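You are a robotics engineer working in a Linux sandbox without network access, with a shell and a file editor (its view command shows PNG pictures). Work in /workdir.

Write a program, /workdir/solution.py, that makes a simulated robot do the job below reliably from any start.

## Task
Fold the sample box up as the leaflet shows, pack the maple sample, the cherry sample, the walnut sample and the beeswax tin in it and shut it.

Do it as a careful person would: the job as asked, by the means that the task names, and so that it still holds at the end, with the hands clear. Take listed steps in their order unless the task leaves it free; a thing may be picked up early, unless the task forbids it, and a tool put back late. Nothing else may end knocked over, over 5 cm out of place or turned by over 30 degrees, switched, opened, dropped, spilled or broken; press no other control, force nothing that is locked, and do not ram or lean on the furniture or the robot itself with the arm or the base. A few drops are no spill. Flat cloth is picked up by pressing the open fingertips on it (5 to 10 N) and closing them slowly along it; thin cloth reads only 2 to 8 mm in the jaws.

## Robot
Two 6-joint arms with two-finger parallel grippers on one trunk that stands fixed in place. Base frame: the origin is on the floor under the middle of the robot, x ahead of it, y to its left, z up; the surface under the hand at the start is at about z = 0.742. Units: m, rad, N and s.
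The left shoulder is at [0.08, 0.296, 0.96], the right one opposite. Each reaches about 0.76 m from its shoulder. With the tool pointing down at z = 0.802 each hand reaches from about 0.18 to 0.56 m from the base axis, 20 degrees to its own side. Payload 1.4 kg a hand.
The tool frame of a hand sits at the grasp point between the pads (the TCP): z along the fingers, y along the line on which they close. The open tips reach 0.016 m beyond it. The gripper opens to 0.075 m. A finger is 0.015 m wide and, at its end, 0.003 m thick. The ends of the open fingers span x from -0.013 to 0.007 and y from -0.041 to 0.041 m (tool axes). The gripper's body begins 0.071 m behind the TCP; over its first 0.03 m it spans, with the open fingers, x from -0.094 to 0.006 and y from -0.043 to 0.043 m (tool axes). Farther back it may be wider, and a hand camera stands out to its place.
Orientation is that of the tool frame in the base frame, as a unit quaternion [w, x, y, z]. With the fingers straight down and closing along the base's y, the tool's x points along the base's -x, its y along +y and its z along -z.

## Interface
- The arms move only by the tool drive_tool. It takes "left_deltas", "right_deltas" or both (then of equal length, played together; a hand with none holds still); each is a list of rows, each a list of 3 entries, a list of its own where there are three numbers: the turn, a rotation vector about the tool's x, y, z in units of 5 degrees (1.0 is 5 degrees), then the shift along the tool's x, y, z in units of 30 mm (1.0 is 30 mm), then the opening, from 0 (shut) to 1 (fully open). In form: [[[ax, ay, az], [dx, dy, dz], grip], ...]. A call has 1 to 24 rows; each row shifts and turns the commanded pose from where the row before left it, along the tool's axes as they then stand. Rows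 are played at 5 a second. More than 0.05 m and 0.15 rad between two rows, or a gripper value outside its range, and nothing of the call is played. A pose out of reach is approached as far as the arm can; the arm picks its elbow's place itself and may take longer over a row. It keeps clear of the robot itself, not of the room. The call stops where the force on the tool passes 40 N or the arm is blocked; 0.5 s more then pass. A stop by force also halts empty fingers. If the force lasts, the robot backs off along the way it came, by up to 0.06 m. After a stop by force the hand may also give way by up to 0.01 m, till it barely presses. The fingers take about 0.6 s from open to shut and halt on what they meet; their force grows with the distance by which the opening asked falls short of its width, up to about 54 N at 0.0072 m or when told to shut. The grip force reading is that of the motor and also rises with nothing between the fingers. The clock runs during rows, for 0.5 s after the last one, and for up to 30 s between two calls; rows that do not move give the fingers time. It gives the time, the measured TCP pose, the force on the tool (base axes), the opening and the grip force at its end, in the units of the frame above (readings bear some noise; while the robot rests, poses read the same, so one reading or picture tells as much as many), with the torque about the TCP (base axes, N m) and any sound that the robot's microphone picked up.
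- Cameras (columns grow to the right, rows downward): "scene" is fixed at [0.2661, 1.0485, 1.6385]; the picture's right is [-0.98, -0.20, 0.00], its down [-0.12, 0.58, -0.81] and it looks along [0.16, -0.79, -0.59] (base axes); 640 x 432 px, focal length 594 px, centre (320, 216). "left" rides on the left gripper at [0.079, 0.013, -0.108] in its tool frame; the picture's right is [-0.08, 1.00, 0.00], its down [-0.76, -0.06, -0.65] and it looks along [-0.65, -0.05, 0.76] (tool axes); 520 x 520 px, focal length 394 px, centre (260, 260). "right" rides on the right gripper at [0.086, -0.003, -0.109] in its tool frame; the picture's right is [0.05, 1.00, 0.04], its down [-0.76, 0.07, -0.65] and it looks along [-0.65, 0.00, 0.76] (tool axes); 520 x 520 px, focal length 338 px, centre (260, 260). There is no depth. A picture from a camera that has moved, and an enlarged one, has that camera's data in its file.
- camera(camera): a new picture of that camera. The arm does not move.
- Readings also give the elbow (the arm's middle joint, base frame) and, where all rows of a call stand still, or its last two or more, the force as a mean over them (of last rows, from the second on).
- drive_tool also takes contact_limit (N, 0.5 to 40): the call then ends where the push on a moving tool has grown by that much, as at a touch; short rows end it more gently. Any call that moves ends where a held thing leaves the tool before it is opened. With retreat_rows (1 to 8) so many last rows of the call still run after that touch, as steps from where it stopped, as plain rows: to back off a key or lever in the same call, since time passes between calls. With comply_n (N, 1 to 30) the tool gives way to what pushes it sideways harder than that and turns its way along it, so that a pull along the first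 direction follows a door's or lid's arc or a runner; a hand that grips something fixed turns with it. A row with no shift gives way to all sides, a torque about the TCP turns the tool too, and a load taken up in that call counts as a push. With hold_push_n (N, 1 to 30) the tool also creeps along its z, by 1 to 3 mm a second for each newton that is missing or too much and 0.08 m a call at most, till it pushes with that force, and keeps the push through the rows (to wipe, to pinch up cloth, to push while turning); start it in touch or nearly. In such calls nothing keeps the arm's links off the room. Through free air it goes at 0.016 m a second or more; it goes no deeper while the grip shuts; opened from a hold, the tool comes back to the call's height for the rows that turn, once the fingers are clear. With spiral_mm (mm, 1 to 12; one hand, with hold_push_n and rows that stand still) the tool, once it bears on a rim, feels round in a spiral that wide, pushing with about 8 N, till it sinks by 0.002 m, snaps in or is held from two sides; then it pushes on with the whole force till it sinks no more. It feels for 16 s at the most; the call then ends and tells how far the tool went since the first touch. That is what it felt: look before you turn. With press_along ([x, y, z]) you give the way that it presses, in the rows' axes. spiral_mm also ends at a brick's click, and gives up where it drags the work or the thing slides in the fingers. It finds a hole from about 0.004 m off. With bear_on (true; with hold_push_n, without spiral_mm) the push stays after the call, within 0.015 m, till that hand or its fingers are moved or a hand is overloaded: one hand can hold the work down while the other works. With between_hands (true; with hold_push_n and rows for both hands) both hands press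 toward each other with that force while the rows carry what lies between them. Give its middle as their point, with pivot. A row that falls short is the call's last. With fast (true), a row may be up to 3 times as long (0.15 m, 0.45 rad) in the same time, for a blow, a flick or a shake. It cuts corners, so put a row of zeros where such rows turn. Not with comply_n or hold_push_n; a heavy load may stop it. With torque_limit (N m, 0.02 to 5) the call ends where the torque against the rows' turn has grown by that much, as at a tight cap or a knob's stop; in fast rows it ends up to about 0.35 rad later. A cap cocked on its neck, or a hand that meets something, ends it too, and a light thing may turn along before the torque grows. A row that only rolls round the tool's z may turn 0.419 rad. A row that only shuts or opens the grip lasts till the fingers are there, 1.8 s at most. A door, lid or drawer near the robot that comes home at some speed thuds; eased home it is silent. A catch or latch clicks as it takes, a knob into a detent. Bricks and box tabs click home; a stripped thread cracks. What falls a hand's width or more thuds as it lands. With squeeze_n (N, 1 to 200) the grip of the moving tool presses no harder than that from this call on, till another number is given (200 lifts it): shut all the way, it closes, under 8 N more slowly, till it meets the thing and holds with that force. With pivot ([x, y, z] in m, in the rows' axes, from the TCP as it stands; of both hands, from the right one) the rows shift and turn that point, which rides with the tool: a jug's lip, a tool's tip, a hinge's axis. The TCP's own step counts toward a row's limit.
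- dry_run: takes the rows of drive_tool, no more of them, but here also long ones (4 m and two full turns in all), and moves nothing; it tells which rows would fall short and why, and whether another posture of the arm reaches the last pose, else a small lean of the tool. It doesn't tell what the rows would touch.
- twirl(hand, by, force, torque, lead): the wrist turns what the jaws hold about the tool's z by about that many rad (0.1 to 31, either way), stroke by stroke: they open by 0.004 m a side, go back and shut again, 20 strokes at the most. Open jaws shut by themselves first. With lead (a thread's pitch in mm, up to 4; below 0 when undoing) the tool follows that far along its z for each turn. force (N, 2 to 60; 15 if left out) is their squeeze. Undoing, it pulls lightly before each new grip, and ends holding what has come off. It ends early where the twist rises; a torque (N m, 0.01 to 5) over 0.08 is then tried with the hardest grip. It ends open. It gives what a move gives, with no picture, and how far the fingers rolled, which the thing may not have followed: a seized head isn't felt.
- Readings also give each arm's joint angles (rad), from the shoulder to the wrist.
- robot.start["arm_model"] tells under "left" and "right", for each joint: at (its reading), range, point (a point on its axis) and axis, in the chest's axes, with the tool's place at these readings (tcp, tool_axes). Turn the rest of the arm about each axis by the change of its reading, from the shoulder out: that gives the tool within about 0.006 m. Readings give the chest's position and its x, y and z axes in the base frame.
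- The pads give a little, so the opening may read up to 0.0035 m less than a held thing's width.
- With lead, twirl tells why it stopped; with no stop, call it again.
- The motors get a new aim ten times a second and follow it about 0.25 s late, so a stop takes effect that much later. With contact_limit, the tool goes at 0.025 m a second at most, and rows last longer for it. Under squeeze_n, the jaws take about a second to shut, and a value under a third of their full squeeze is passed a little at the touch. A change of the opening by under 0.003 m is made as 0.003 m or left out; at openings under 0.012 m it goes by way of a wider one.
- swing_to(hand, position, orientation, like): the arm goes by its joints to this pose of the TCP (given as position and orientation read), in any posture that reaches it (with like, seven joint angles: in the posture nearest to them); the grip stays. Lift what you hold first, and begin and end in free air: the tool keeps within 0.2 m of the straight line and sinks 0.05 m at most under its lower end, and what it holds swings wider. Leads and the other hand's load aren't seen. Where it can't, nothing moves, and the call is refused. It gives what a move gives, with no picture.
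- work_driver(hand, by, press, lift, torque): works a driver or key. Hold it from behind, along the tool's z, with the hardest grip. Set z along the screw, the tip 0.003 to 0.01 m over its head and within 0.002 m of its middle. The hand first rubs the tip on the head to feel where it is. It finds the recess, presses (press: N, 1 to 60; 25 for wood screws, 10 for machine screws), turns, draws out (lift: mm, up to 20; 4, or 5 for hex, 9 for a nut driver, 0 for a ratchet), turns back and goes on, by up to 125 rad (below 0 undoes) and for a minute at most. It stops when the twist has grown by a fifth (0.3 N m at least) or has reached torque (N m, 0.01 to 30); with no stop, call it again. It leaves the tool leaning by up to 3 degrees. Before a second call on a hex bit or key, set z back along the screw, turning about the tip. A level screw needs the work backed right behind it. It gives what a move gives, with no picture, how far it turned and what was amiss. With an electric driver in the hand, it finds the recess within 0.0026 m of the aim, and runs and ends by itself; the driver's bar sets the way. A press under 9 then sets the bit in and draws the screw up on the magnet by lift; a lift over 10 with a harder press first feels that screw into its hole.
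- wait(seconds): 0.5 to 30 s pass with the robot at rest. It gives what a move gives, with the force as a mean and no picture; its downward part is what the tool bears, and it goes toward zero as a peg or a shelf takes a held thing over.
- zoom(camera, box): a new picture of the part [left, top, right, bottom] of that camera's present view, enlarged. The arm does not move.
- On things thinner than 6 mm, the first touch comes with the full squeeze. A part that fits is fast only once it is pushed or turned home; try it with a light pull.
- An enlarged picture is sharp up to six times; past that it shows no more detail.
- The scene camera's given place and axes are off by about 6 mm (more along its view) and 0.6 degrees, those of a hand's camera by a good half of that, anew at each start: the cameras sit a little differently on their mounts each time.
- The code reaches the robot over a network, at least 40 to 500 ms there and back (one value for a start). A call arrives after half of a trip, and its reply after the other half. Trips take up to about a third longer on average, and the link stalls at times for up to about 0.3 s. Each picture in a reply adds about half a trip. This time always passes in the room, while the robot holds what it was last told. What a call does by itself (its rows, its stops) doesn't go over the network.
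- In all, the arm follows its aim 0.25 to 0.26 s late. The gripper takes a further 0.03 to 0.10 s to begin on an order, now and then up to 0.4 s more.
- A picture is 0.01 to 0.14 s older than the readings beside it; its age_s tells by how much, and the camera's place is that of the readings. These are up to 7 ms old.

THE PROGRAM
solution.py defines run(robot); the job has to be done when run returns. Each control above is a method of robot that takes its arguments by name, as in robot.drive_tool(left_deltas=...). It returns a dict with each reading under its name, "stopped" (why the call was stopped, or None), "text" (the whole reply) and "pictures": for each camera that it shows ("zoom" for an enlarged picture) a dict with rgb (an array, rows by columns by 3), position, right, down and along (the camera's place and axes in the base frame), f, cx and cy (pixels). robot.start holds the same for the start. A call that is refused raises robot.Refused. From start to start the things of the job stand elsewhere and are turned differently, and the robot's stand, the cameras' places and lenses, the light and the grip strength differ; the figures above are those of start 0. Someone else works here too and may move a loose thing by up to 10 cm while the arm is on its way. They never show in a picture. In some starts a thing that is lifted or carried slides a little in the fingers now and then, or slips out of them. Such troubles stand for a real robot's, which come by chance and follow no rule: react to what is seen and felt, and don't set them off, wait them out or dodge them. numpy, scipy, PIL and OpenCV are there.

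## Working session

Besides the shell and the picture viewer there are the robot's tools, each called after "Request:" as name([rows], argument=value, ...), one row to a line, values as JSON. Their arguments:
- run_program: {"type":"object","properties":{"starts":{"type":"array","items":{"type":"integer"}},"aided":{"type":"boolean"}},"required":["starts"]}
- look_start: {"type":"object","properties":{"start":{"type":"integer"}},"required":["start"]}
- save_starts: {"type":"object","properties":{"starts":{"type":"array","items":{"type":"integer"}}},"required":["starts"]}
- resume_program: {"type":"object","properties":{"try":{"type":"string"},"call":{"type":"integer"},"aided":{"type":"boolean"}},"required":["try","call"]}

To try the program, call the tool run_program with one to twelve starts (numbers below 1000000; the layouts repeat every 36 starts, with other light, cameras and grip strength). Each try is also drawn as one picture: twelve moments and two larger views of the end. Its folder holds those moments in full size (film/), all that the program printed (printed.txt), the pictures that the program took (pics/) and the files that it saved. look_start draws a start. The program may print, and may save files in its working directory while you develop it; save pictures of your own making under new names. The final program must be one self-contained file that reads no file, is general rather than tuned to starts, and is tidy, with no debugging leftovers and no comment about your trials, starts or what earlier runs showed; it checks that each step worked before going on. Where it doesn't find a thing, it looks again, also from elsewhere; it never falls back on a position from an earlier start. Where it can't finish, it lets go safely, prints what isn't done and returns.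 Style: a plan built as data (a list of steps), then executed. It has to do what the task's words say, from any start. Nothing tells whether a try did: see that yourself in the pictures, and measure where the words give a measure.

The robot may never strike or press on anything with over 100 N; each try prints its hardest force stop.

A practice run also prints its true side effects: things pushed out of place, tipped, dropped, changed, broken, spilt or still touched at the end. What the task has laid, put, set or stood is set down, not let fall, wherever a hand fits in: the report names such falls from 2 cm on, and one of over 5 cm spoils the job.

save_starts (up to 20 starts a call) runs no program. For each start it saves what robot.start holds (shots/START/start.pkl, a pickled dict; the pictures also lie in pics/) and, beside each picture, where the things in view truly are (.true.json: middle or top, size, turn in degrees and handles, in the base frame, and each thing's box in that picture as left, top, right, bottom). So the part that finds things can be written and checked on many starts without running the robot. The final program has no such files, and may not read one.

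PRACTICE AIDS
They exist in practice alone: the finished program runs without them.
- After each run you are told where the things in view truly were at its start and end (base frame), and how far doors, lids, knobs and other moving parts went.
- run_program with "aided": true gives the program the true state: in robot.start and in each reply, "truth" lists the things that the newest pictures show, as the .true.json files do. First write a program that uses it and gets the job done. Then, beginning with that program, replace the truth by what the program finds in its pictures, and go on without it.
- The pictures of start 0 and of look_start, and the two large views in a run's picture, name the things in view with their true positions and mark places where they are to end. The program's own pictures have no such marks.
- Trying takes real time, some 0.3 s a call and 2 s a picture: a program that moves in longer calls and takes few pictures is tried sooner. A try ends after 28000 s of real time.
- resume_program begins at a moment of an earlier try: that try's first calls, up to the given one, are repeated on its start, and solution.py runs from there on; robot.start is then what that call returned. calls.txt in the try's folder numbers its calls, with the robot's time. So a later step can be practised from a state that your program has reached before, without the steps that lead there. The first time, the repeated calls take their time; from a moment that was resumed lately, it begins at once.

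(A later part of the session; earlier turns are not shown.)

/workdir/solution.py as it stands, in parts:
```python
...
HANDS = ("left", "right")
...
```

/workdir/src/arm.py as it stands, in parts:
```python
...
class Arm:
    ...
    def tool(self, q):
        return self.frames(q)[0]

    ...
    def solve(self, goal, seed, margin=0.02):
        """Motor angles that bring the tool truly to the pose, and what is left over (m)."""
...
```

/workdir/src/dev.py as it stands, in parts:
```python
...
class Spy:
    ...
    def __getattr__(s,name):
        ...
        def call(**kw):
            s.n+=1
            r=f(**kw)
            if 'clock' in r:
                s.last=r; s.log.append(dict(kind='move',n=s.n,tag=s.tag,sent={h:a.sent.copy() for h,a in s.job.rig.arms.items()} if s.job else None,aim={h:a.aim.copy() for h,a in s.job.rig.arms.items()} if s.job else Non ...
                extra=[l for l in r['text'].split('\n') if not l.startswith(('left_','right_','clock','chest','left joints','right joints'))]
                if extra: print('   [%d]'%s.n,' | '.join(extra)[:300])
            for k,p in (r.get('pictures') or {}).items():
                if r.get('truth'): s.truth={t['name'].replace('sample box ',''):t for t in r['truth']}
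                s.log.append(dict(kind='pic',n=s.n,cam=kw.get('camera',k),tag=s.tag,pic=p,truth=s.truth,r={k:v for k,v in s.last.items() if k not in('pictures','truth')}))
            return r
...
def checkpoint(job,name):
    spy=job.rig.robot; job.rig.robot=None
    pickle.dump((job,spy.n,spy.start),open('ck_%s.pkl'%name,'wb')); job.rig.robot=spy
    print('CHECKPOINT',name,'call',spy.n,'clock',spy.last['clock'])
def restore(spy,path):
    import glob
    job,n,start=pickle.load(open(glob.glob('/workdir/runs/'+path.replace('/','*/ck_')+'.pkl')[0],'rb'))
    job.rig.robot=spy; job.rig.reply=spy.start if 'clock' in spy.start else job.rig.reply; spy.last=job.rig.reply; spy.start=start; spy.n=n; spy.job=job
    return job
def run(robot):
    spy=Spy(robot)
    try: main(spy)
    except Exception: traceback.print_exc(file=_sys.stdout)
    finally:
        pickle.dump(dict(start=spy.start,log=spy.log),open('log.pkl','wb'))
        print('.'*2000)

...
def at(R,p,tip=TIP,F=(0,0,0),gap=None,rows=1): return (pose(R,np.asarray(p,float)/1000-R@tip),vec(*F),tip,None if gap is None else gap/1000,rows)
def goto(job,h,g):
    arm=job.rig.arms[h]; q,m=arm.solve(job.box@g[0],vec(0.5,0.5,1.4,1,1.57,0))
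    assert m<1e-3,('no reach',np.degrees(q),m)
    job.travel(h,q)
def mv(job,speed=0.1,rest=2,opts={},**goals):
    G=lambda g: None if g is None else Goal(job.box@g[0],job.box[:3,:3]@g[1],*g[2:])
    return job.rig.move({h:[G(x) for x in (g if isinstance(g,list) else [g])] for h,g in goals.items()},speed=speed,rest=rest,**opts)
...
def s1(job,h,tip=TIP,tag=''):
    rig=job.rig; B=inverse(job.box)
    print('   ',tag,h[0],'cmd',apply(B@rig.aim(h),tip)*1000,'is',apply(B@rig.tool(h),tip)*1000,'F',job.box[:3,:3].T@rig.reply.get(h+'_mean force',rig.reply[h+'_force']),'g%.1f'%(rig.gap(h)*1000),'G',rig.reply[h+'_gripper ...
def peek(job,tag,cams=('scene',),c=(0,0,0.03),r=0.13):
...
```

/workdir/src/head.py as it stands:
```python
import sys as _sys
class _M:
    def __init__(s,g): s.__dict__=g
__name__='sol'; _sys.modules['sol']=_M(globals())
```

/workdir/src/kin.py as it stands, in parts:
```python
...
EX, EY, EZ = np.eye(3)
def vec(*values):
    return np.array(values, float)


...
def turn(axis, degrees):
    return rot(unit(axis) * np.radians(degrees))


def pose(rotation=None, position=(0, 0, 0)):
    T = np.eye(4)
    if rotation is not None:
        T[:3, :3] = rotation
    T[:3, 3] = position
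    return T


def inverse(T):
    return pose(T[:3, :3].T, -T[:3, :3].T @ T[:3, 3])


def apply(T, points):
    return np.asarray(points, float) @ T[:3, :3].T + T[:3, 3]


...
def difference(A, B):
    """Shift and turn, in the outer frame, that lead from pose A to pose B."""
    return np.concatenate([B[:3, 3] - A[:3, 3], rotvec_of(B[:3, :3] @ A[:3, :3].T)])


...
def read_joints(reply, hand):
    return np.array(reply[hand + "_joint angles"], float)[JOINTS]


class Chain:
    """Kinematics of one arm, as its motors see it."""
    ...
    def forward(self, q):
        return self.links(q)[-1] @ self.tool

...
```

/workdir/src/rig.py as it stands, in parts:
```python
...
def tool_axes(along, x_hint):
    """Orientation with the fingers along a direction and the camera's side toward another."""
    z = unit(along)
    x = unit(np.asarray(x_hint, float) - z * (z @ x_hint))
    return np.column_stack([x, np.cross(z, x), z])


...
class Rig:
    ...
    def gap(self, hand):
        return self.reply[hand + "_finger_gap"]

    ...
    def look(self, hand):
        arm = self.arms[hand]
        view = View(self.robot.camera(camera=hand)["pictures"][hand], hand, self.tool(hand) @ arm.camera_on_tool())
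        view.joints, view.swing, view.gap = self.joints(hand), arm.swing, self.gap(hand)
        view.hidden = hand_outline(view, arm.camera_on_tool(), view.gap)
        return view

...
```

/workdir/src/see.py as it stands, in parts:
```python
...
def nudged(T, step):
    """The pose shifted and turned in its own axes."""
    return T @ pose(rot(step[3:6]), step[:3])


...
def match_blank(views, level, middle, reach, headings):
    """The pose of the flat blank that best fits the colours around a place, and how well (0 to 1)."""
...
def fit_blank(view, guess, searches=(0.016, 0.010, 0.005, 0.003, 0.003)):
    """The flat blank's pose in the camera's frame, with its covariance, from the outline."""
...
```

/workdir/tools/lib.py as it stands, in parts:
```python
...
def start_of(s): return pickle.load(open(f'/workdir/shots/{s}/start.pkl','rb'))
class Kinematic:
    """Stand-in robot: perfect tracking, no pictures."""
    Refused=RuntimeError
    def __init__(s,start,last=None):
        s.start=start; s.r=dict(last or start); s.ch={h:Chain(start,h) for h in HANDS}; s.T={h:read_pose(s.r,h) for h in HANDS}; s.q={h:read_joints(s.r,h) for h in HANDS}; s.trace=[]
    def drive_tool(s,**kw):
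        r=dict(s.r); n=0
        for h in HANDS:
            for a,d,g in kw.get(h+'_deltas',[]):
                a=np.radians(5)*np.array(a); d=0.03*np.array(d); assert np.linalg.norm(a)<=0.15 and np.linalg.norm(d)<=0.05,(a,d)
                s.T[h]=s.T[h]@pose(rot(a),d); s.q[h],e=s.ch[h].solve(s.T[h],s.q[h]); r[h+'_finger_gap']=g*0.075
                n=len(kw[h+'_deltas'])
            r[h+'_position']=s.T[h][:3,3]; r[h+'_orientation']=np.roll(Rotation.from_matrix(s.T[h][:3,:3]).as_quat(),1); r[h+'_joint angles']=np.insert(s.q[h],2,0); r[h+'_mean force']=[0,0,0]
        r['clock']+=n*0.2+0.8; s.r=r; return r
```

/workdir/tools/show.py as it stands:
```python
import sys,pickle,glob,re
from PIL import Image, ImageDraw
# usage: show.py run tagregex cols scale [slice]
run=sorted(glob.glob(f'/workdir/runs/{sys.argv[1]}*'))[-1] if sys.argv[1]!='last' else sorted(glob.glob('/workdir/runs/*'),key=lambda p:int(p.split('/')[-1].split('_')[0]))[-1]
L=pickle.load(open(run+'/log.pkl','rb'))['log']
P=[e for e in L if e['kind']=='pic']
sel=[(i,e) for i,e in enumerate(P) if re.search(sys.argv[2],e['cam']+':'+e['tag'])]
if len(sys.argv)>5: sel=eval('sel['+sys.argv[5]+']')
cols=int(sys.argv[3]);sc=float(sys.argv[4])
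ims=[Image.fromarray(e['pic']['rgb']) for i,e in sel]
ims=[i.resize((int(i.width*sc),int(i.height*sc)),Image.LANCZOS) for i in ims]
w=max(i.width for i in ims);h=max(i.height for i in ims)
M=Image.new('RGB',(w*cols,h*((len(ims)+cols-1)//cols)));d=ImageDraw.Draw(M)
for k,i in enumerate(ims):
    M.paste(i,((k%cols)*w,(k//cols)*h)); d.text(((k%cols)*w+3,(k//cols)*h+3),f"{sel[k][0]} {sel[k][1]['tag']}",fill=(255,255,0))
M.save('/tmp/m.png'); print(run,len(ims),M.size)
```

```bash
cd /workdir && ./out 60
```

```text
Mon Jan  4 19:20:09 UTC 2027
/workdir/runs/016_start2
     r cmd [77.1 10.  10. ] is [77.1 11.7 12.7] F [-0.6  0.3  1.2] g74.9 G 0.0 dR [-0.1  0.  -0.4]
            outer [151.9  11.2  10. ] T [-4.2 -2.7 -1. ]
     r cmd [77.1 10.   2. ] is [78.3 12.2  2.3] F [-0.1  0.9 12.3] g74.9 G 0.1 dR [-0.2 -0.4 -0.4]
            outer [153.2  11.6   0.1] T [-8.1 63.  -3. ]
[61] down:  box [0.441, -0.019, 0.737] -159.0 tilt 0
CHECKPOINT down call 61 clock 120.8
     r cmd [80.8 10.   2. ] is [81.8 11.3  2.6] F [ 1.2  0.4 12.4] g66.5 G 6.0 dR [-0.3 -0.1 -0.4]
            outer [148.3  10.8   0.2] T [ 0.1 48.1  4. ]
[63] sq:  box [0.442, -0.018, 0.737] -159.0 tilt 0
     r cmd [83.7 10.   2.3] is [82.7  9.7  2.2] F [ 4.8  1.2 11.6] g61.2 G 0.0 dR [0.  0.9 0.2]
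            outer [142.4   9.9  15.7] T [-0.3 38.6 -2. ]
[65] 20:  box [0.443, -0.018, 0.737] -159.0 tilt 0
Traceback (most recent call last):
  File "solution.py", line 808, in run
    try: main(spy)
         ~~~~^^^^^
  File "solution.py", line 860, in main
    go([K(30,13),K(40,12)]); S('40')
    ~~^^^^^^^^^^^^^^^^^^^^^
  File "solution.py", line 851, in go
    def go(T,t='',**k): mv(job,right=T,speed=0.05,**k); g=rig.gap('right')*1000; s1(job,'right',inner(g),t); print('            outer',apply(inverse(job.box)@rig.tool('right'),outer(g))*1000,'T',job.box[:3,:3].T@rig.repl
                        ~~^^^^^^^^^^^^^^^^^^^^^^^^^^^^
  File "solution.py", line 822, in mv
    return job.rig.move({h:[G(x) for x in (g if isinstance(g,list) else [g])] for h,g in goals.items()},speed=speed,rest=rest,**opts)
           ~~~~~~~~~~~~^^^^^^^^^^^^^^^^^^^^^^^^^^^^^^^^^^^^^^^^^^^^^^^^^^^^^^^^^^^^^^^^^^^^^^^^^^^^^^^^^^^^^^^^^^^^^^^^^^^^^^^^^^^^^^
  File "solution.py", line 474, in move
    raise Failure(f"the {hand} hand can't reach its way")
sol.Failure: the right hand can't reach its way
```

```bash
cd /workdir && cat > exp/e5.py <<'E'
def main(spy):
    job=restore(spy,'009/survey'); rig=job.rig; h='right'
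    R0=tool_axes((0,0,-1),EY); sg=-np.sign(R0[0,1])
    inner=lambda g:vec(-0.001,-sg*g/2000,0.016); outer=lambda g:vec(-0.001,sg*g/2000,0.016)
    A=lambda roll,u,w,g,F=0,gap=None,rows=1:at(turn(EY,roll)@R0,(-u,10,w),inner(g),(0,0,-F),g if gap is None else gap,rows)
    def go(T,t='',**k): mv(job,**{h:T},speed=0.05,**k); g=rig.gap(h)*1000; s1(job,h,inner(g),t); print('            outer',apply(inverse(job.box)@rig.tool(h),outer(g))*1000,'T',job.box[:3,:3].T@rig.reply[h+'_wrist_torque']*100)
    S=lambda t:peek(job,t,(h,))
    goto(job,h,A(-2,77,30,75)); go(A(-2,77,10,75))
    go([A(-2.5,77,-1,75,rows=3),A(-2.5,77,2,75,12)]); S('down'); checkpoint(job,'down')
    def K(th,a):
        x,z=a+51*np.cos(np.radians(th)),51*np.sin(np.radians(th))-2.5
        g=np.hypot(x,z); return A(np.degrees(np.arctan2(z,x)),96.5-a,2,g,12,gap=g-4,rows=2)
    go(K(0,17)); S('sq')
    go([K(10,15),K(20,13)]); S('20')
    go([K(30,12),K(40,11)]); S('40')
    checkpoint(job,'40')
    go([K(50,10),K(60,9)]); S('60')
    checkpoint(job,'60')
    g=K(60,9); go((g[0],g[1],g[2],0.075,2)); S('open')
    go(A(30,70,60,75)); S('away')
    spy.wait(seconds=10); S('10s')
    spy.wait(seconds=30); S('40s')
E
./mk e5
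```

```text
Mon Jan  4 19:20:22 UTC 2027
```

Request:
resume_program(try="009_start2", call=57, aided=true)

```text
start 2: the program ran to its end; ended at 112 s after 0 calls; force stops 0; side effects: none; picture: runs/017_start2/film.png
truly, at the start (base frame, m): sample box middle [0.441, -0.019, 0.737], turned -159.0 degrees; maple sample middle [0.522, 0.287, 0.744], turned 90.0 degrees; sample box inside top [0.442, -0.02, 0.739], turned -159.0 degrees; cherry sample middle [0.386, 0.282, 0.744], turned -52.0 degrees; walnut sample middle [0.685, 0.321, 0.744], turned 93.0 degrees; beeswax tin middle [0.312, -0.243, 0.745], turned -84.0 degrees; sample box right side middle [0.327, -0.062, 0.737], turned to 0.0 degrees (shut 90.0, open 0.0); sample box right front ear middle [0.289, 0.039, 0.737], turned to -0.0 degrees (shut 90.0, open 0.0); sample box inner wall middle [0.383, 0.135, 0.737], turned to -0.0 degrees (shut 90.0, open 0.0); sample box wall top middle [0.393, 0.109, 0.737], turned to -0.0 degrees (shut 90.0, open 0.0); sample box right back ear middle [0.365, -0.162, 0.737], turned to 0.0 degrees (shut 90.0, open 0.0); sample box front wall middle [0.403, 0.082, 0.737], turned to -0.0 degrees (shut 90.0, open 0.0); sample box left front ear middle [0.517, 0.125, 0.737], turned to -0.0 degrees (shut 90.0, open 0.0); sample box back wall middle [0.479, -0.119, 0.737], turned to -0.0 degrees (shut 90.0, open 0.0); sample box right lid wing middle [0.412, -0.257, 0.737], turned to 0.0 degrees (shut 90.0, open 0.0); sample box left side middle [0.555, 0.025, 0.737], turned to 0.0 degrees (shut 90.0, open 0.0)
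truly, at the end (base frame, m): sample box middle [0.441, -0.019, 0.737], turned -159.0 degrees; maple sample middle [0.522, 0.287, 0.744], turned 90.0 degrees; sample box inside top [0.442, -0.02, 0.739], turned -159.0 degrees; cherry sample middle [0.386, 0.282, 0.744], turned -52.0 degrees; walnut sample middle [0.685, 0.321, 0.744], turned 93.0 degrees; beeswax tin middle [0.312, -0.243, 0.745], turned -84.0 degrees; sample box right lid wing middle [0.412, -0.257, 0.737], turned to 0.0 degrees (shut 90.0, open 0.0); sample box right back ear middle [0.365, -0.162, 0.737], turned to 0.0 degrees (shut 90.0, open 0.0); sample box inner wall middle [0.383, 0.135, 0.737], turned to -0.0 degrees (shut 90.0, open 0.0); sample box wall top middle [0.393, 0.109, 0.737], turned to -0.0 degrees (shut 90.0, open 0.0); sample box right front ear middle [0.289, 0.039, 0.737], turned to -0.0 degrees (shut 90.0, open 0.0); sample box right side middle [0.327, -0.062, 0.737], turned to 0.0 degrees (shut 90.0, open 0.0); sample box front wall middle [0.403, 0.082, 0.737], turned to -0.0 degrees (shut 90.0, open 0.0); sample box lid middle [0.515, -0.214, 0.737], turned to 0.0 degrees (shut 90.0, open 0.0); sample box lid flap middle [0.55, -0.305, 0.737], turned to 0.0 degrees (shut 90.0, open 0.0)
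truly, parts that move: sample box right side turns from 90 (shut) to 0 (open) degrees: 0 at the start, 0 to 0 on the way, 0 at the end; sample box right front ear turns from 90 (shut) to 0 (open) degrees: -0 at the start, -0 to -0 on the way, -0 at the end; sample box inner wall turns from 90 (shut) to 0 (open) degrees: -0 at the start, -0 to -0 on the way, -0 at the end; sample box wall top turns from 90 (shut) to 0 (open) degrees: -0 at the start, -0 to -0 on the way, -0 at the end; sample box right back ear turns from 90 (shut) to 0 (open) degrees: 0 at the start, 0 to 0 on the way, 0 at the end; sample box front wall turns from 90 (shut) to 0 (open) degrees: -0 at the start, -0 to -0 on the way, -0 at the end; sample box left front ear turns from 90 (shut) to 0 (open) degrees: -0 at the start, -0 to -0 on the way, -0 at the end; sample box back wall turns from 90 (shut) to 0 (open) degrees: -0 at the start, -0 to -0 on the way, -0 at the end
Traceback (most recent call last):
  File "solution.py", line 808, in run
    try: main(spy)
         ~~~~^^^^^
  File "solution.py", line 853, in main
    goto(job,h,A(-2,77,30,75)); go(A(-2,77,10,75))
    ~~~~^^^^^^^^^^^^^^^^^^^^^^
  File "solution.py", line 818, in goto
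    assert m<1e-3,('no reach',np.degrees(q),m)
           ^^^^^^
AssertionError: ('no reach', array([ 36. ,  89.4,   3.1,  86.9,  89.6, -79.7]), np.float64(0.0639617039646524))
................................................................................................................................................................................................................................................................................................................................................................................................................................................................................................................................................................................................................................................................................................................................................................................................................................................................................................................................................................................................................................................................................................................................................................................................................................................................................................................................................................................................................................................................................................................................................................................................................................................................................................................................................................................................................................................................................................................................................................................................................................................................................
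```

```bash
cd /workdir && ./out 60
```

```text
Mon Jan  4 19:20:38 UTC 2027
/workdir/runs/017_start2
Traceback (most recent call last):
  File "solution.py", line 808, in run
    try: main(spy)
         ~~~~^^^^^
  File "solution.py", line 853, in main
    goto(job,h,A(-2,77,30,75)); go(A(-2,77,10,75))
    ~~~~^^^^^^^^^^^^^^^^^^^^^^
  File "solution.py", line 818, in goto
    assert m<1e-3,('no reach',np.degrees(q),m)
           ^^^^^^
AssertionError: ('no reach', array([ 36. ,  89.4,   3.1,  86.9,  89.6, -79.7]), np.float64(0.0639617039646524))
```

```bash
cd /workdir && cat > tools/dry.py <<'E'
import os,io,contextlib,tempfile
src=open('/workdir/solution.py').read()
lib=open('/workdir/tools/lib.py').read()
exec(compile(src,'solution.py','exec')); exec(lib[lib.index('class Kinematic'):])
os.chdir(tempfile.mkdtemp())
_restore=restore
class DD(dict):
    def __missing__(s,k): return 45
def restore(spy,path):
    job=_restore(spy,path); k=Kinematic(spy.start,job.rig.reply)
    for h in HANDS: k.T[h]=job.rig.arms[h].sent.copy()
    k.camera=lambda camera:dict(pictures={camera:spy.start['pictures'][camera]}); k.zoom=lambda camera,box:dict(pictures={'zoom':spy.start['pictures'][camera]}); k.wait=lambda **kw:k.r
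    spy.robot=k; return job
_peek=peek
def peek(*a,**k): return DD()
def checkpoint(*a): pass
class R: start={}; Refused=RuntimeError
o=io.StringIO()
with contextlib.redirect_stdout(o): run(R())
t=o.getvalue(); i=t.find('Traceback')
print('DRY OK' if i<0 else 'DRY FAIL '+' | '.join(l.strip()[:150] for l in t[i:-2002].split('\n') if 'main' in l or not l.startswith(' '))+'\n'+'\n'.join(l for l in t[t.find('in main',i):].split('\n')[1:3]))
if len(_sys.argv)>1: print(t[:-2002])
E
cat > mk <<'E'
#!/bin/bash
cd /workdir/src; cat head.py $(cat ORDER) dev.py ../exp/$1.py > ../solution.py; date; [ -n "$2" ] && python3 ../tools/dry.py $3
true
E
sed -i "s/h='right'/h='left'/; s/R0=tool_axes((0,0,-1),EY); sg=-np.sign/R0=tool_axes((0,0,-1),-EY); sg=np.sign/; s/turn(EY,roll)@R0,(-u,10,w)/turn(EY,-roll)@R0,(u,10,w)/" exp/e5.py; ./mk e5 d
```

```text
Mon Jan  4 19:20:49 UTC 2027
DRY FAIL Traceback (most recent call last): | try: main(spy) | File "solution.py", line 860, in main | sol.Failure: the left hand can't reach its way
    go([K(30,12),K(40,11)]); S('40')
    ~~^^^^^^^^^^^^^^^^^^^^^
```

```bash
cd /workdir && cat >> src/dev.py <<'E'
def refit(job,h):
    v=job.rig.look(h)
    if _sys.argv[0].endswith('dry.py'): return
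    hd=np.degrees(np.arctan2(job.box[1,0],job.box[0,0]))
    g,_=match_blank([v],job.box[2,3],apply(job.box,(0,0.07,0)),0.06,hd+np.arange(-14,15,2)); f=fit_blank(v,g)
    d=difference(np.eye(4),inverse(job.box)@v.place@f[0]); print('refit',d[:3]*1000,np.degrees(d[3:]))
    job.box=nudged(job.box,vec(d[0],d[1],0,0,0,d[5]))
E
cat > exp/e5.py <<'E'
def main(spy):
    job=restore(spy,'009/survey'); rig=job.rig; h='right'
    RD=tool_axes((0,0,-1),EY+EX*0.6)
    goto(job,h,at(RD,(20,60,30),gap=75)); mv(job,right=[at(RD,(20,60,0)),at(RD,(20,60,2),F=(0,0,-8))],speed=0.05); s1(job,h)
    mv(job,right=[at(RD,(100,100,2),F=(2,1,-8))],speed=0.05); s1(job,h)
    mv(job,right=[at(RD,(100,100,2)),at(RD,(100,100,10)),at(RD,(100,100,90))],speed=0.1)
    job.box=job.box@pose(None,(0.07,0.035,0)); refit(job,h); checkpoint(job,'near')
    R0=tool_axes((0,0,-1),EY); sg=-np.sign(R0[0,1])
    inner=lambda g:vec(-0.001,-sg*g/2000,0.016); outer=lambda g:vec(-0.001,sg*g/2000,0.016)
    A=lambda roll,u,w,g,F=0,gap=None,rows=1:at(turn(EY,roll)@R0,(-u,10,w),inner(g),(0,0,-F),g if gap is None else gap,rows)
    def go(T,t='',**k): mv(job,**{h:T},speed=0.05,**k); g=rig.gap(h)*1000; s1(job,h,inner(g),t); print('            outer',apply(inverse(job.box)@rig.tool(h),outer(g))*1000,'T',job.box[:3,:3].T@rig.reply[h+'_wrist_torque']*100)
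    S=lambda t:peek(job,t,(h,))
    goto(job,h,A(-2,77,30,75)); go(A(-2,77,10,75))
    go([A(-2.5,77,-1,75,rows=3),A(-2.5,77,2,75,12)]); S('down'); checkpoint(job,'down')
    def K(th,a):
        x,z=a+51*np.cos(np.radians(th)),51*np.sin(np.radians(th))-2.5
        g=np.hypot(x,z); return A(np.degrees(np.arctan2(z,x)),96.5-a,2,g,12,gap=g-4,rows=2)
    go(K(0,17)); S('sq')
    go([K(10,15),K(20,13)]); S('20')
    go([K(30,12),K(40,11)]); S('40')
    checkpoint(job,'40')
    go([K(50,10),K(60,9)]); S('60')
    checkpoint(job,'60')
    g=K(60,9); go((g[0],g[1],g[2],0.075,2)); S('open')
    go(A(30,70,60,75)); S('away')
    spy.wait(seconds=10); S('10s')
    spy.wait(seconds=30); S('40s')
E
./mk e5 d
```

```text
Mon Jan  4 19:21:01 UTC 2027
DRY FAIL Traceback (most recent call last): | try: main(spy) | File "solution.py", line 865, in main | AssertionError: ('no reach', array([ 34.4,  78.5,  23.7,  84.1,  89.7, -81.3]), np.float64(0.03289660941132346))
    goto(job,h,A(-2,77,30,75)); go(A(-2,77,10,75))
    ~~~~^^^^^^^^^^^^^^^^^^^^^^
```

```bash
cd /workdir && sed -i 's/(100,100,/(105,160,/g; s/(0.07,0.035,0)/(0.078,0.092,0)/; s/F=(2,1,-8)/F=(1.5,1.5,-8)/' exp/e5.py && ./mk e5 d
```

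```text
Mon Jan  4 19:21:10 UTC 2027
DRY OK
```

Request:
resume_program(try="009_start2", call=57, aided=true)

```text
start 2: the program ran to its end; ended at 126 s after 5 calls; force stops 0; side effects: none; picture: runs/018_start2/film.png
truly, at the start (base frame, m): sample box middle [0.441, -0.019, 0.737], turned -159.0 degrees; maple sample middle [0.522, 0.287, 0.744], turned 90.0 degrees; sample box inside top [0.442, -0.02, 0.739], turned -159.0 degrees; cherry sample middle [0.386, 0.282, 0.744], turned -52.0 degrees; walnut sample middle [0.685, 0.321, 0.744], turned 93.0 degrees; beeswax tin middle [0.312, -0.243, 0.745], turned -84.0 degrees; sample box right side middle [0.327, -0.062, 0.737], turned to 0.0 degrees (shut 90.0, open 0.0); sample box right front ear middle [0.289, 0.039, 0.737], turned to -0.0 degrees (shut 90.0, open 0.0); sample box inner wall middle [0.383, 0.135, 0.737], turned to -0.0 degrees (shut 90.0, open 0.0); sample box wall top middle [0.393, 0.109, 0.737], turned to -0.0 degrees (shut 90.0, open 0.0); sample box right back ear middle [0.365, -0.162, 0.737], turned to 0.0 degrees (shut 90.0, open 0.0); sample box front wall middle [0.403, 0.082, 0.737], turned to -0.0 degrees (shut 90.0, open 0.0); sample box left front ear middle [0.517, 0.125, 0.737], turned to -0.0 degrees (shut 90.0, open 0.0); sample box back wall middle [0.479, -0.119, 0.737], turned to -0.0 degrees (shut 90.0, open 0.0); sample box right lid wing middle [0.412, -0.257, 0.737], turned to 0.0 degrees (shut 90.0, open 0.0); sample box left side middle [0.555, 0.025, 0.737], turned to 0.0 degrees (shut 90.0, open 0.0)
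truly, at the end (base frame, m): sample box middle [0.418, -0.097, 0.737], turned -157.0 degrees; maple sample middle [0.522, 0.287, 0.744], turned 90.0 degrees; cherry sample middle [0.386, 0.282, 0.744], turned -52.0 degrees; walnut sample middle [0.685, 0.321, 0.744], turned 93.0 degrees; beeswax tin middle [0.302, -0.25, 0.745], turned -94.0 degrees; sample box right back ear middle [0.349, -0.243, 0.737], turned to 0.0 degrees (shut 90.0, open 0.0); sample box back wall middle [0.461, -0.196, 0.737], turned to -0.0 degrees (shut 90.0, open 0.0); sample box right side middle [0.306, -0.146, 0.737], turned to 0.0 degrees (shut 90.0, open 0.0); sample box right lid wing middle [0.4, -0.336, 0.737], turned to 0.0 degrees (shut 90.0, open 0.0); sample box lid middle [0.501, -0.289, 0.737], turned to 0.0 degrees (shut 90.0, open 0.0); sample box left back ear middle [0.573, -0.147, 0.737], turned to 0.0 degrees (shut 90.0, open 0.0); sample box left side middle [0.531, -0.049, 0.737], turned to 0.0 degrees (shut 90.0, open 0.0); sample box right front ear middle [0.264, -0.047, 0.737], turned to -0.0 degrees (shut 90.0, open 0.0); sample box front wall middle [0.376, 0.001, 0.737], turned to -0.0 degrees (shut 90.0, open 0.0); sample box left lid wing middle [0.605, -0.248, 0.737], turned to 0.0 degrees (shut 90.0, open 0.0); sample box lid flap middle [0.54, -0.379, 0.737], turned to 0.0 degrees (shut 90.0, open 0.0)
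truly, parts that move: sample box right side turns from 90 (shut) to 0 (open) degrees: 0 at the start, 0 to 0 on the way, 0 at the end; sample box right front ear turns from 90 (shut) to 0 (open) degrees: -0 at the start, -0 to -0 on the way, -0 at the end; sample box inner wall turns from 90 (shut) to 0 (open) degrees: -0 at the start, -0 to -0 on the way, -0 at the end; sample box wall top turns from 90 (shut) to 0 (open) degrees: -0 at the start, -0 to -0 on the way, -0 at the end; sample box right back ear turns from 90 (shut) to 0 (open) degrees: 0 at the start, 0 to 0 on the way, 0 at the end; sample box front wall turns from 90 (shut) to 0 (open) degrees: -0 at the start, -0 to -0 on the way, -0 at the end; sample box left front ear turns from 90 (shut) to 0 (open) degrees: -0 at the start, -0 to -0 on the way, -0 at the end; sample box back wall turns from 90 (shut) to 0 (open) degrees: -0 at the start, -0 to -0 on the way, -0 at the end
 0.1 2.8]
CHECKPOINT near call 62 clock 125.0
Traceback (most recent call last):
  File "solution.py", line 808, in run
    try: main(spy)
         ~~~~^^^^^
  File "solution.py", line 865, in main
    goto(job,h,A(-2,77,30,75)); go(A(-2,77,10,75))
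    ~~~~^^^^^^^^^^^^^^^^^^^^^^
  File "solution.py", line 818, in goto
    assert m<1e-3,('no reach',np.degrees(q),m)
           ^^^^^^
AssertionError: ('no reach', array([ 31.6,  84.3,  12.3,  86.9,  90. , -86.9]), np.float64(0.020683810315363527))
................................................................................................................................................................................................................................................................................................................................................................................................................................................................................................................................................................................................................................................................................................................................................................................................................................................................................................................................................................................................................................................................................................................................................................................................................................................................................................................................................................................................................................................................................................................................................................................................................................................................................................................................................................................................................................................................................................................................................................................................................................................................................
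```

```bash
cd /workdir && ./out 60
```

```text
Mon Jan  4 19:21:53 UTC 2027
/workdir/runs/018_start2
     r cmd [20. 60.  2.] is [19.9 60.7  2.2] F [-4.9 -0.6  8.6] g0.0 G 40.8 dR [-0.5  0.1 -0.5]
     r cmd [105. 160.   2.] is [ 87.  148.7   3.2] F [-6.1 -3.5  7. ] g0.0 G 41.0 dR [-1.8  3.6  0.5]
refit [-28.3 -27.9  -1.1] [0.1 0.1 2.8]
CHECKPOINT near call 62 clock 125.0
Traceback (most recent call last):
  File "solution.py", line 808, in run
    try: main(spy)
         ~~~~^^^^^
  File "solution.py", line 865, in main
    goto(job,h,A(-2,77,30,75)); go(A(-2,77,10,75))
    ~~~~^^^^^^^^^^^^^^^^^^^^^^
  File "solution.py", line 818, in goto
    assert m<1e-3,('no reach',np.degrees(q),m)
           ^^^^^^
AssertionError: ('no reach', array([ 31.6,  84.3,  12.3,  86.9,  90. , -86.9]), np.float64(0.020683810315363527))
```

```bash
cd /workdir && python3 - <<'E'
s=open('exp/e5.py').read()
a=s.index("    job=restore"); b=s.index("    R0=")
s=s[:a]+'''    job=restore(spy,'018/near'); rig=job.rig; h='right'
    RD=tool_axes((0,0,-1),EY*0.2+EX)
    goto(job,h,at(RD,(20,60,30))); mv(job,right=[at(RD,(20,60,0),gap=75),at(RD,(20,60,2),F=(0,0,-6))],speed=0.05); s1(job,h)
    mv(job,right=[at(RD,(45,60,2),F=(3,0,-6))],speed=0.05); s1(job,h); peek(job,'d',(h,))
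    mv(job,right=[at(RD,(70,60,2),F=(3,0,-6))],speed=0.05); s1(job,h); peek(job,'d',(h,))
    mv(job,right=[at(RD,(65,60,2)),at(RD,(65,60,10)),at(RD,(20,60,90))],speed=0.1)
    job.box=job.box@pose(None,(0.042,0.0,0)); refit(job,h); checkpoint(job,'near')
'''+s[b:]
open('exp/e5.py','w').write(s)
E
./mk e5 d
```

```text
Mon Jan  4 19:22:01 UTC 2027
DRY OK
```

Request:
resume_program(try="018_start2", call=62, aided=true)

```text
start 2: the program ran to its end; ended at 204 s after 28 calls; force stops 0; side effects: none; picture: runs/019_start2/film.png
truly, at the start (base frame, m): sample box middle [0.441, -0.019, 0.737], turned -159.0 degrees; maple sample middle [0.522, 0.287, 0.744], turned 90.0 degrees; sample box inside top [0.442, -0.02, 0.739], turned -159.0 degrees; cherry sample middle [0.386, 0.282, 0.744], turned -52.0 degrees; walnut sample middle [0.685, 0.321, 0.744], turned 93.0 degrees; beeswax tin middle [0.312, -0.243, 0.745], turned -84.0 degrees; sample box right side middle [0.327, -0.062, 0.737], turned to 0.0 degrees (shut 90.0, open 0.0); sample box right front ear middle [0.289, 0.039, 0.737], turned to -0.0 degrees (shut 90.0, open 0.0); sample box inner wall middle [0.383, 0.135, 0.737], turned to -0.0 degrees (shut 90.0, open 0.0); sample box wall top middle [0.393, 0.109, 0.737], turned to -0.0 degrees (shut 90.0, open 0.0); sample box right back ear middle [0.365, -0.162, 0.737], turned to 0.0 degrees (shut 90.0, open 0.0); sample box front wall middle [0.403, 0.082, 0.737], turned to -0.0 degrees (shut 90.0, open 0.0); sample box left front ear middle [0.517, 0.125, 0.737], turned to -0.0 degrees (shut 90.0, open 0.0); sample box back wall middle [0.479, -0.119, 0.737], turned to -0.0 degrees (shut 90.0, open 0.0); sample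 box right lid wing middle [0.412, -0.257, 0.737], turned to 0.0 degrees (shut 90.0, open 0.0); sample box left side middle [0.555, 0.025, 0.737], turned to 0.0 degrees (shut 90.0, open 0.0)
truly, at the end (base frame, m): sample box middle [0.388, -0.112, 0.737], turned -155.0 degrees; maple sample middle [0.522, 0.287, 0.744], turned 90.0 degrees; sample box inside top [0.389, -0.114, 0.739], turned -155.0 degrees; cherry sample middle [0.386, 0.282, 0.744], turned -52.0 degrees; walnut sample middle [0.685, 0.321, 0.744], turned 93.0 degrees; beeswax tin middle [0.274, -0.265, 0.745], turned -94.0 degrees; sample box left side middle [0.499, -0.061, 0.737], turned to 0.0 degrees (shut 90.0, open 0.0); sample box left back ear middle [0.543, -0.158, 0.737], turned to 0.0 degrees (shut 90.0, open 0.0); sample box left front ear middle [0.454, 0.036, 0.737], turned to 0.0 degrees (shut 90.0, open 0.0); sample box back wall middle [0.433, -0.21, 0.737], turned to -0.0 degrees (shut 90.0, open 0.0); sample box front wall middle [0.343, -0.015, 0.737], turned to -0.0 degrees (shut 90.0, open 0.0); sample box wall top middle [0.331, 0.011, 0.737], turned to 0.0 degrees (shut 90.0, open 0.0); sample box inner wall middle [0.319, 0.037, 0.737], turned to 0.0 degrees (shut 90.0, open 0.0); sample box left lid wing middle [0.578, -0.258, 0.737], turned to 0.0 degrees (shut 90.0, open 0.0); sample box lid middle [0.476, -0.302, 0.737], turned to 0.0 degrees (shut 90.0, open 0.0); sample box right side middle [0.277, -0.164, 0.737], turned to 0.0 degrees (shut 90.0, open 0.0)
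truly, parts that move: sample box right side turns from 90 (shut) to 0 (open) degrees: 0 at the start, 0 to 0 on the way, 0 at the end; sample box right front ear turns from 90 (shut) to 0 (open) degrees: -0 at the start, -0 to -0 on the way, 0 at the end; sample box inner wall turns from 90 (shut) to 0 (open) degrees: -0 at the start, -0 to -0 on the way, 0 at the end; sample box wall top turns from 90 (shut) to 0 (open) degrees: -0 at the start, -0 to -0 on the way, 0 at the end; sample box right back ear turns from 90 (shut) to 0 (open) degrees: 0 at the start, 0 to 0 on the way, 0 at the end; sample box front wall turns from 90 (shut) to 0 (open) degrees: -0 at the start, -0 to -0 on the way, -0 at the end; sample box left front ear turns from 90 (shut) to 0 (open) degrees: -0 at the start, -0 to -0 on the way, 0 at the end; sample box back wall turns from 90 (shut) to 0 (open) degrees: -0 at the start, -0 to -0 on the way, -0 at the end
.7   8.9   2.9] F [ 2.2  0.3 14. ] g73.7 G 0.0 dR [-0.3  1.4  0.1]
            outer [-131.3    9.2   60.9] T [ -5.2 -19.5   5. ]
[84] open:  box [0.398, -0.105, 0.737] -157.0 tilt 0
     r cmd [-70.  10.  60.] is [-67.2   9.4  58.2] F [ 2.   0.  -0.7] g74.9 G 0.1 dR [ 0.6 -0.2  0.5]
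            outer [-132.2    8.5   95.4] T [5.3 2.1 4. ]
[86] away:  box [0.388, -0.112, 0.737] -155.0 tilt 0
[88] 10s:  box [0.388, -0.112, 0.737] -155.0 tilt 0
[90] 40s:  box [0.388, -0.112, 0.737] -155.0 tilt 0
................................................................................................................................................................................................................................................................................................................................................................................................................................................................................................................................................................................................................................................................................................................................................................................................................................................................................................................................................................................................................................................................................................................................................................................................................................................................................................................................................................................................................................................................................................................................................................................................................................................................................................................................................................................................................................................................................................................................................................................................................................................................................
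```

```bash
cd /workdir && ./out 60
```

```text
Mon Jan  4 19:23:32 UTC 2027
/workdir/runs/019_start2
     r cmd [20. 60.  2.] is [19.6 61.1  2.3] F [-1.7 -0.1  7.3] g74.5 G 0.1 dR [-0.2  0.3 -0.3]
     r cmd [45. 60.  2.] is [43.9 61.3  3. ] F [-7.1  0.3  5.2] g74.5 G 0.1 dR [-0.1  0.2 -0.4]
[66] d:  box [0.408, -0.101, 0.737] -157.0 tilt 0
     r cmd [70. 60.  2.] is [65.1 59.3  2.9] F [-6.2  0.2  6.3] g74.5 G 0.0 dR [-0.2  0.8 -0.3]
[68] d:  box [0.397, -0.106, 0.737] -156.0 tilt 0
refit [-18.4   0.3   0. ] [ 0.3 -0.  -0.2]
CHECKPOINT near call 70 clock 137.4
     r cmd [-77.1  10.   10. ] is [-76.   12.2  12.4] F [2.1 0.6 0.5] g74.9 G 0.1 dR [-0.  -0.1 -0.6]
            outer [-150.9   13.     9.6] T [ 1.4 -1.7 -5. ]
     r cmd [-77.5  10.    2. ] is [-78.1  10.9   7.2] F [-1.4 -0.4 12.7] g74.1 G 0.1 dR [-0.2  0.6 -1. ]
            outer [-152.2   12.1    4.7] T [-6.8 57.4  6. ]
[74] down:  box [0.396, -0.106, 0.737] -156.0 tilt 0
CHECKPOINT down call 74 clock 145.5
     r cmd [-81.6  10.    1.9] is [-85.1  10.7   6.1] F [-2.3 -0.7 13.1] g63.8 G 0.1 dR [-0.2  0.9 -0.8]
            outer [-148.9   11.6    4.7] T [ -1.8 -39.5  -5. ]
[76] sq:  box [0.398, -0.105, 0.737] -156.0 tilt 0
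     r cmd [-84.6  10.    2.3] is [-89.    7.7   2.7] F [-3.4 -1.3 11.1] g60.4 G 0.0 dR [-1.2  0.7  0.2]
            outer [-147.5    7.7   17.8] T [  4.  -31.1   0. ]
[78] 20:  box [0.398, -0.105, 0.737] -156.0 tilt 0
     r cmd [-87.6  10.    3.3] is [-87.3   7.5   2.9] F [-0.8 -0.5 11.8] g53.6 G 0.2 dR [-1.3 -0.2  0.6]
            outer [-133.2    7.7   30.5] T [ -9.4 -16.6   3. ]
[80] 40:  box [0.398, -0.105, 0.737] -157.0 tilt 0
CHECKPOINT 40 call 80 clock 152.6
     r cmd [-88.9  10.    3.7] is [-86.    8.4   3.6] F [ 0.3 -0.3 12.8] g49.8 G 0.1 dR [-0.8 -0.7  0.5]
            outer [-118.2    8.7   41.6] T [ 0.1 -2.2 -1. ]
[82] 60:  box [0.398, -0.105, 0.737] -157.0 tilt 0
CHECKPOINT 60 call 82 clock 155.1
     r cmd [-81.2  10.   -5.5] is [-85.7   8.9   2.9] F [ 2.2  0.3 14. ] g73.7 G 0.0 dR [-0.3  1.4  0.1]
            outer [-131.3    9.2   60.9] T [ -5.2 -19.5   5. ]
[84] open:  box [0.398, -0.105, 0.737] -157.0 tilt 0
     r cmd [-70.  10.  60.] is [-67.2   9.4  58.2] F [ 2.   0.  -0.7] g74.9 G 0.1 dR [ 0.6 -0.2  0.5]
            outer [-132.2    8.5   95.4] T [5.3 2.1 4. ]
[86] away:  box [0.388, -0.112, 0.737] -155.0 tilt 0
[88] 10s:  box [0.388, -0.112, 0.737] -155.0 tilt 0
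[90] 40s:  box [0.388, -0.112, 0.737] -155.0 tilt 0
```

```bash
cd /workdir && python3 tools/show.py last 'down|sq|20' 3 1 && cat > /tmp/k.py <<'E'
exec(open('/workdir/tools/lib.py').read())
np.set_printoptions(precision=1,suppress=True,linewidth=200)
D=pickle.load(open('/workdir/runs/019_start2/log.pkl','rb')); ch=Chain(D['start'],'right')
for e in D['log']:
    if e['kind']=='move' and e['n']<82:
        q=read_joints(e['r'],'right'); qs=ch.solve(e['sent']['right'],q)[0]
        print(e['n'],np.degrees(q),np.degrees(qs-q),np.degrees(e['aim']['right']-q),(ch.forward(q)[:3,3]-e['r']['right_position'])*1000)
E
python3 /tmp/k.py
```

```text
/workdir/runs/019_start2 3 (1560, 520)
63 [ 22.3  49.2  80.6  54.4  90.2 -17.5] [ 0.2  0.9 -1.2  0.5  0.2  0.2] [ 0.2  0.9 -1.2  0.5  0.2  0.2] [ 0.3  0.1 -0. ]
64 [ 22.4  53.   80.8  50.2  90.2 -17.2] [ 0.1  1.8  0.5 -1.7 -0.3 -0.1] [ 0.1  0.2 -0.2  0.3  0.2 -0.1] [0.3 0.5 0.2]
65 [ 22.3  48.4  89.9  45.8  90.2 -17.2] [ 0.1  2.   1.6  2.4 -0.2  0. ] [ 0.1  0.   0.1  0.1  0.2 -0.2] [-0.2  0.7 -0.6]
67 [ 22.3  44.2  97.9  41.4  90.1 -17.2] [-0.   1.8  2.1  2.6 -0.2 -0.1] [ 0.  -0.1  0.6  0.3  0.3 -0.3] [ 0.4 -0.2  0.1]
69 [ 22.4  44.2  74.8  64.8  90.3 -17.2] [ 0.1  0.6 -0.6  0.4  0.1 -0.1] [ 0.1  0.7 -0.6  0.4  0.1 -0.1] [0.2 0.6 0.5]
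71 [ 31.7  78.   24.2  84.   89.9 -86. ] [ 0.1  0.1  0.3 -0.2  0.1 -0.4] [ 0.1  0.1  0.3 -0.2  0.1 -0.4] [0.3 0.8 0.7]
72 [ 31.7  78.2  28.3  79.9  89.9 -86.1] [ 0.2  0.4 -0.3 -0.2  0.1 -0.3] [ 0.2  0.4 -0.3 -0.2  0.1 -0.3] [0.2 0.5 0.1]
73 [ 31.7  79.3  27.3  79.7  89.7 -85.7] [ 0.1  5.6 -0.8 -3.6 -2.4 -1. ] [ 0.1  1.8 -2.4  1.2  0.2 -0.7] [ 0.   0.1 -0.2]
75 [ 31.8  78.3  29.3  78.   89.9 -85.8] [ 0.1  4.2  2.  -4.2 -2.5 -0.9] [ 0.1  0.4  0.3  0.2  0.1 -0.6] [-0.3  0.3  0.2]
77 [ 32.6  55.9  75.   38.7  91.2 -85.9] [ 0.1  3.8  2.2  1.4 -1.9  0.7] [ 0.1 -0.1  0.2  0.7  1.2  0.2] [-0.3  0.1 -0.9]
79 [ 33.7  45.2 102.6   5.3  94.  -85.7] [ 0.2  4.1  2.1  6.  -1.9  1.4] [ 0.2  0.2 -0.2  0.   1.6  0.1] [-0.1 -0.1 -0.4]
81 [ 35.3  44.8 122.5 -32.6  98.2 -86.5] [-0.   4.6  1.9 10.1 -2.2  1.8] [-0.   0.6 -0.4 -0.9  1.1 -0.3] [-0.3  0.4 -0.4]
```

View /tmp/m.png

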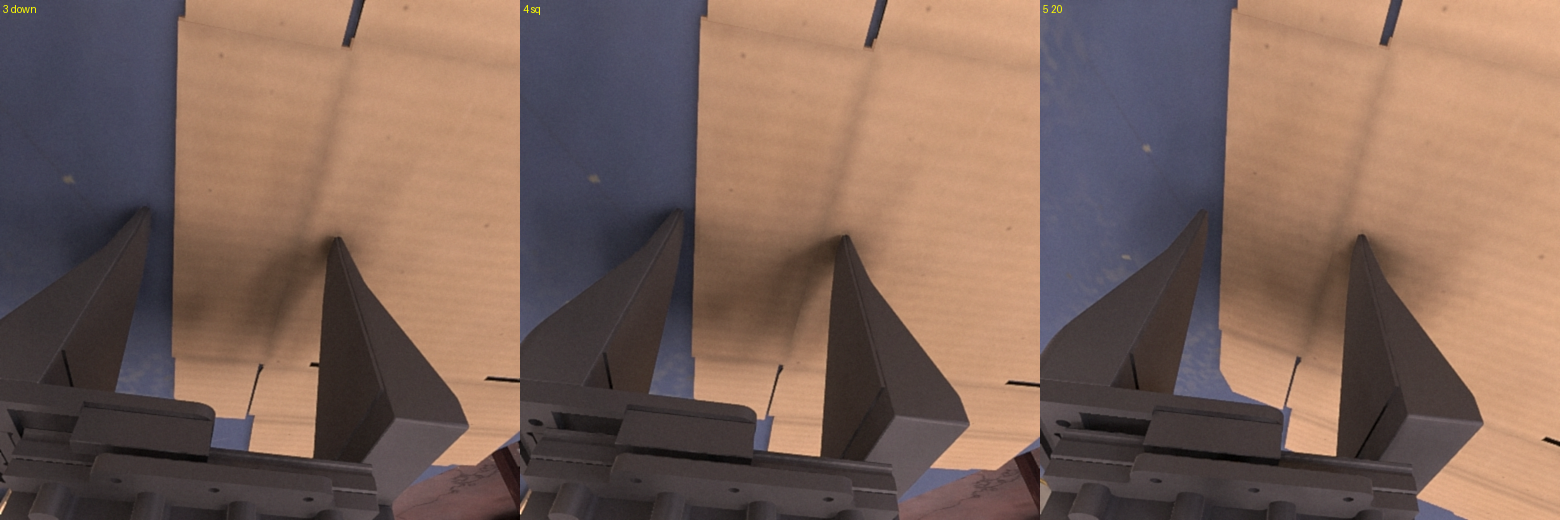

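```bash
cd /workdir && python3 - <<'E'
s=open('src/dev.py').read()
s=s.replace("def refit(job,h):","def refit(job,h,full=False):").replace("job.box=nudged(job.box,vec(d[0],d[1],0,0,0,d[5]))","job.box=nudged(job.box,d if full else vec(d[0],d[1],0,0,0,d[5]))")
open('src/dev.py','w').write(s)
E
cat > exp/e5.py <<'E'
def main(spy):
    job=restore(spy,'019/near'); rig=job.rig; h='right'
    R0=tool_axes((0,0,-1),EY); sg=-np.sign(R0[0,1])
    inner=lambda g:vec(-0.001,-sg*g/2000,0.016); outer=lambda g:vec(-0.001,sg*g/2000,0.016)
    A=lambda roll,u,w,g,F=0,gap=None,rows=1:at(turn(EY,roll)@R0,(-u,40,w),inner(g),(0,0,-F),g if gap is None else gap,rows)
    def go(T,t='',**k): mv(job,**{h:T},speed=0.05,**k); g=rig.gap(h)*1000; s1(job,h,inner(g),t); print('            outer',apply(inverse(job.box)@rig.tool(h),outer(g))*1000,'T',job.box[:3,:3].T@rig.reply[h+'_wrist_torque']*100)
    S=lambda t:peek(job,t,(h,))
    goto(job,h,A(-2,77,30,75)); go(A(-2,77,20,75)); refit(job,h,True)
    go([A(-2.5,77,-1,75,rows=3),A(-2.5,77,2,75,14)]); S('down'); checkpoint(job,'down')
    def K(th,a):
        x,z=a+51*np.cos(np.radians(th)),51*np.sin(np.radians(th))-3
        g=np.hypot(x,z); return A(np.degrees(np.arctan2(z,x)),96.5-a,2,g,14,gap=g-2,rows=1)
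    go(K(0,17)); S('sq')
    go([K(10,14),K(20,12)]); a=S('20')
    if a['left side']<5: return
    go([K(30,10),K(40,8)]); S('40')
    checkpoint(job,'40')
    go([K(50,7),K(60,5)]); S('60')
    checkpoint(job,'60')
    g=K(60,5); go(at(g[0][:3,:3],(-91,40,2),inner(62),(0,0,-5),62,2)); S('open')
    go(A(50,70,60,75)); S('away')
    spy.wait(seconds=10); S('10s')
    spy.wait(seconds=20); S('30s')
E
./mk e5 d
```

```text
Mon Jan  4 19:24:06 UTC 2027
DRY OK
```

Request:
resume_program(try="019_start2", call=70, aided=true)

```text
start 2: the program ran to its end; ended at 143 s after 3 calls; force stops 0; side effects: the hand isn't clear of sample box; picture: runs/020_start2/film.png
truly, at the start (base frame, m): sample box middle [0.441, -0.019, 0.737], turned -159.0 degrees; maple sample middle [0.522, 0.287, 0.744], turned 90.0 degrees; sample box inside top [0.442, -0.02, 0.739], turned -159.0 degrees; cherry sample middle [0.386, 0.282, 0.744], turned -52.0 degrees; walnut sample middle [0.685, 0.321, 0.744], turned 93.0 degrees; beeswax tin middle [0.312, -0.243, 0.745], turned -84.0 degrees; sample box right side middle [0.327, -0.062, 0.737], turned to 0.0 degrees (shut 90.0, open 0.0); sample box right front ear middle [0.289, 0.039, 0.737], turned to -0.0 degrees (shut 90.0, open 0.0); sample box inner wall middle [0.383, 0.135, 0.737], turned to -0.0 degrees (shut 90.0, open 0.0); sample box wall top middle [0.393, 0.109, 0.737], turned to -0.0 degrees (shut 90.0, open 0.0); sample box right back ear middle [0.365, -0.162, 0.737], turned to 0.0 degrees (shut 90.0, open 0.0); sample box front wall middle [0.403, 0.082, 0.737], turned to -0.0 degrees (shut 90.0, open 0.0); sample box left front ear middle [0.517, 0.125, 0.737], turned to -0.0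 degrees (shut 90.0, open 0.0); sample box back wall middle [0.479, -0.119, 0.737], turned to -0.0 degrees (shut 90.0, open 0.0); sample box right lid wing middle [0.412, -0.257, 0.737], turned to 0.0 degrees (shut 90.0, open 0.0); sample box left side middle [0.555, 0.025, 0.737], turned to 0.0 degrees (shut 90.0, open 0.0)
truly, at the end (base frame, m): sample box middle [0.396, -0.106, 0.737], turned -156.0 degrees; maple sample middle [0.522, 0.287, 0.744], turned 90.0 degrees; sample box inside top [0.397, -0.108, 0.739], turned -156.0 degrees; cherry sample middle [0.386, 0.282, 0.744], turned -52.0 degrees; walnut sample middle [0.685, 0.321, 0.744], turned 93.0 degrees; beeswax tin middle [0.281, -0.26, 0.745], turned -93.0 degrees; sample box left side middle [0.508, -0.057, 0.737], turned to 0.0 degrees (shut 90.0, open 0.0); sample box left back ear middle [0.551, -0.155, 0.737], turned to 0.0 degrees (shut 90.0, open 0.0); sample box back wall middle [0.439, -0.204, 0.737], turned to -0.0 degrees (shut 90.0, open 0.0); sample box left front ear middle [0.465, 0.041, 0.737], turned to 0.0 degrees (shut 90.0, open 0.0); sample box left lid wing middle [0.584, -0.256, 0.737], turned to 0.0 degrees (shut 90.0, open 0.0); sample box front wall middle [0.353, -0.008, 0.737], turned to 0.0 degrees (shut 90.0, open 0.0); sample box lid middle [0.48, -0.298, 0.737], turned to 0.0 degrees (shut 90.0, open 0.0); sample box wall top middle [0.342, 0.019, 0.737], turned to 0.0 degrees (shut 90.0, open 0.0); sample box inner wall middle [0.33, 0.045, 0.737], turned to 0.0 degrees (shut 90.0, open 0.0); sample box right side middle [0.284, -0.155, 0.737], turned to 0.0 degrees (shut 90.0, open 0.0)
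truly, parts that move: sample box right side turns from 90 (shut) to 0 (open) degrees: 0 at the start, 0 to 0 on the way, 0 at the end; sample box right front ear turns from 90 (shut) to 0 (open) degrees: -0 at the start, -0 to -0 on the way, 0 at the end; sample box inner wall turns from 90 (shut) to 0 (open) degrees: -0 at the start, -0 to -0 on the way, 0 at the end; sample box wall top turns from 90 (shut) to 0 (open) degrees: -0 at the start, -0 to -0 on the way, 0 at the end; sample box right back ear turns from 90 (shut) to 0 (open) degrees: 0 at the start, 0 to 0 on the way, 0 at the end; sample box front wall turns from 90 (shut) to 0 (open) degrees: -0 at the start, -0 to -0 on the way, 0 at the end; sample box left front ear turns from 90 (shut) to 0 (open) degrees: -0 at the start, -0 to -0 on the way, 0 at the end; sample box back wall turns from 90 (shut) to 0 (open) degrees: -0 at the start, -0 to -0 on the way, -0 at the end
olution.py", line 808, in run
    try: main(spy)
         ~~~~^^^^^
  File "solution.py", line 860, in main
    goto(job,h,A(-2,77,30,75)); go(A(-2,77,20,75)); refit(job,h,True)
                                                    ~~~~~^^^^^^^^^^^^
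  File "solution.py", line 851, in refit
    d=difference(np.eye(4),inverse(job.box)@v.place@f[0]); print('refit',d[:3]*1000,np.degrees(d[3:]))
                                                    ~^^^
TypeError: 'NoneType' object is not subscriptable
................................................................................................................................................................................................................................................................................................................................................................................................................................................................................................................................................................................................................................................................................................................................................................................................................................................................................................................................................................................................................................................................................................................................................................................................................................................................................................................................................................................................................................................................................................................................................................................................................................................................................................................................................................................................................................................................................................................................................................................................................................................................................
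```

```bash
cd /workdir && ./out 60
```

```text
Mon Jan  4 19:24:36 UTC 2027
/workdir/runs/020_start2
     r cmd [-77.1  40.   20. ] is [-74.3  42.5  17.3] F [-6.9 -0.5 -0.7] g74.9 G 0.1 dR [-0.  -0.6 -0.7]
            outer [-149.1   43.4   14. ] T [-0.3 -3.2  0. ]
Traceback (most recent call last):
  File "solution.py", line 808, in run
    try: main(spy)
         ~~~~^^^^^
  File "solution.py", line 860, in main
    goto(job,h,A(-2,77,30,75)); go(A(-2,77,20,75)); refit(job,h,True)
                                                    ~~~~~^^^^^^^^^^^^
  File "solution.py", line 851, in refit
    d=difference(np.eye(4),inverse(job.box)@v.place@f[0]); print('refit',d[:3]*1000,np.degrees(d[3:]))
                                                    ~^^^
TypeError: 'NoneType' object is not subscriptable
```

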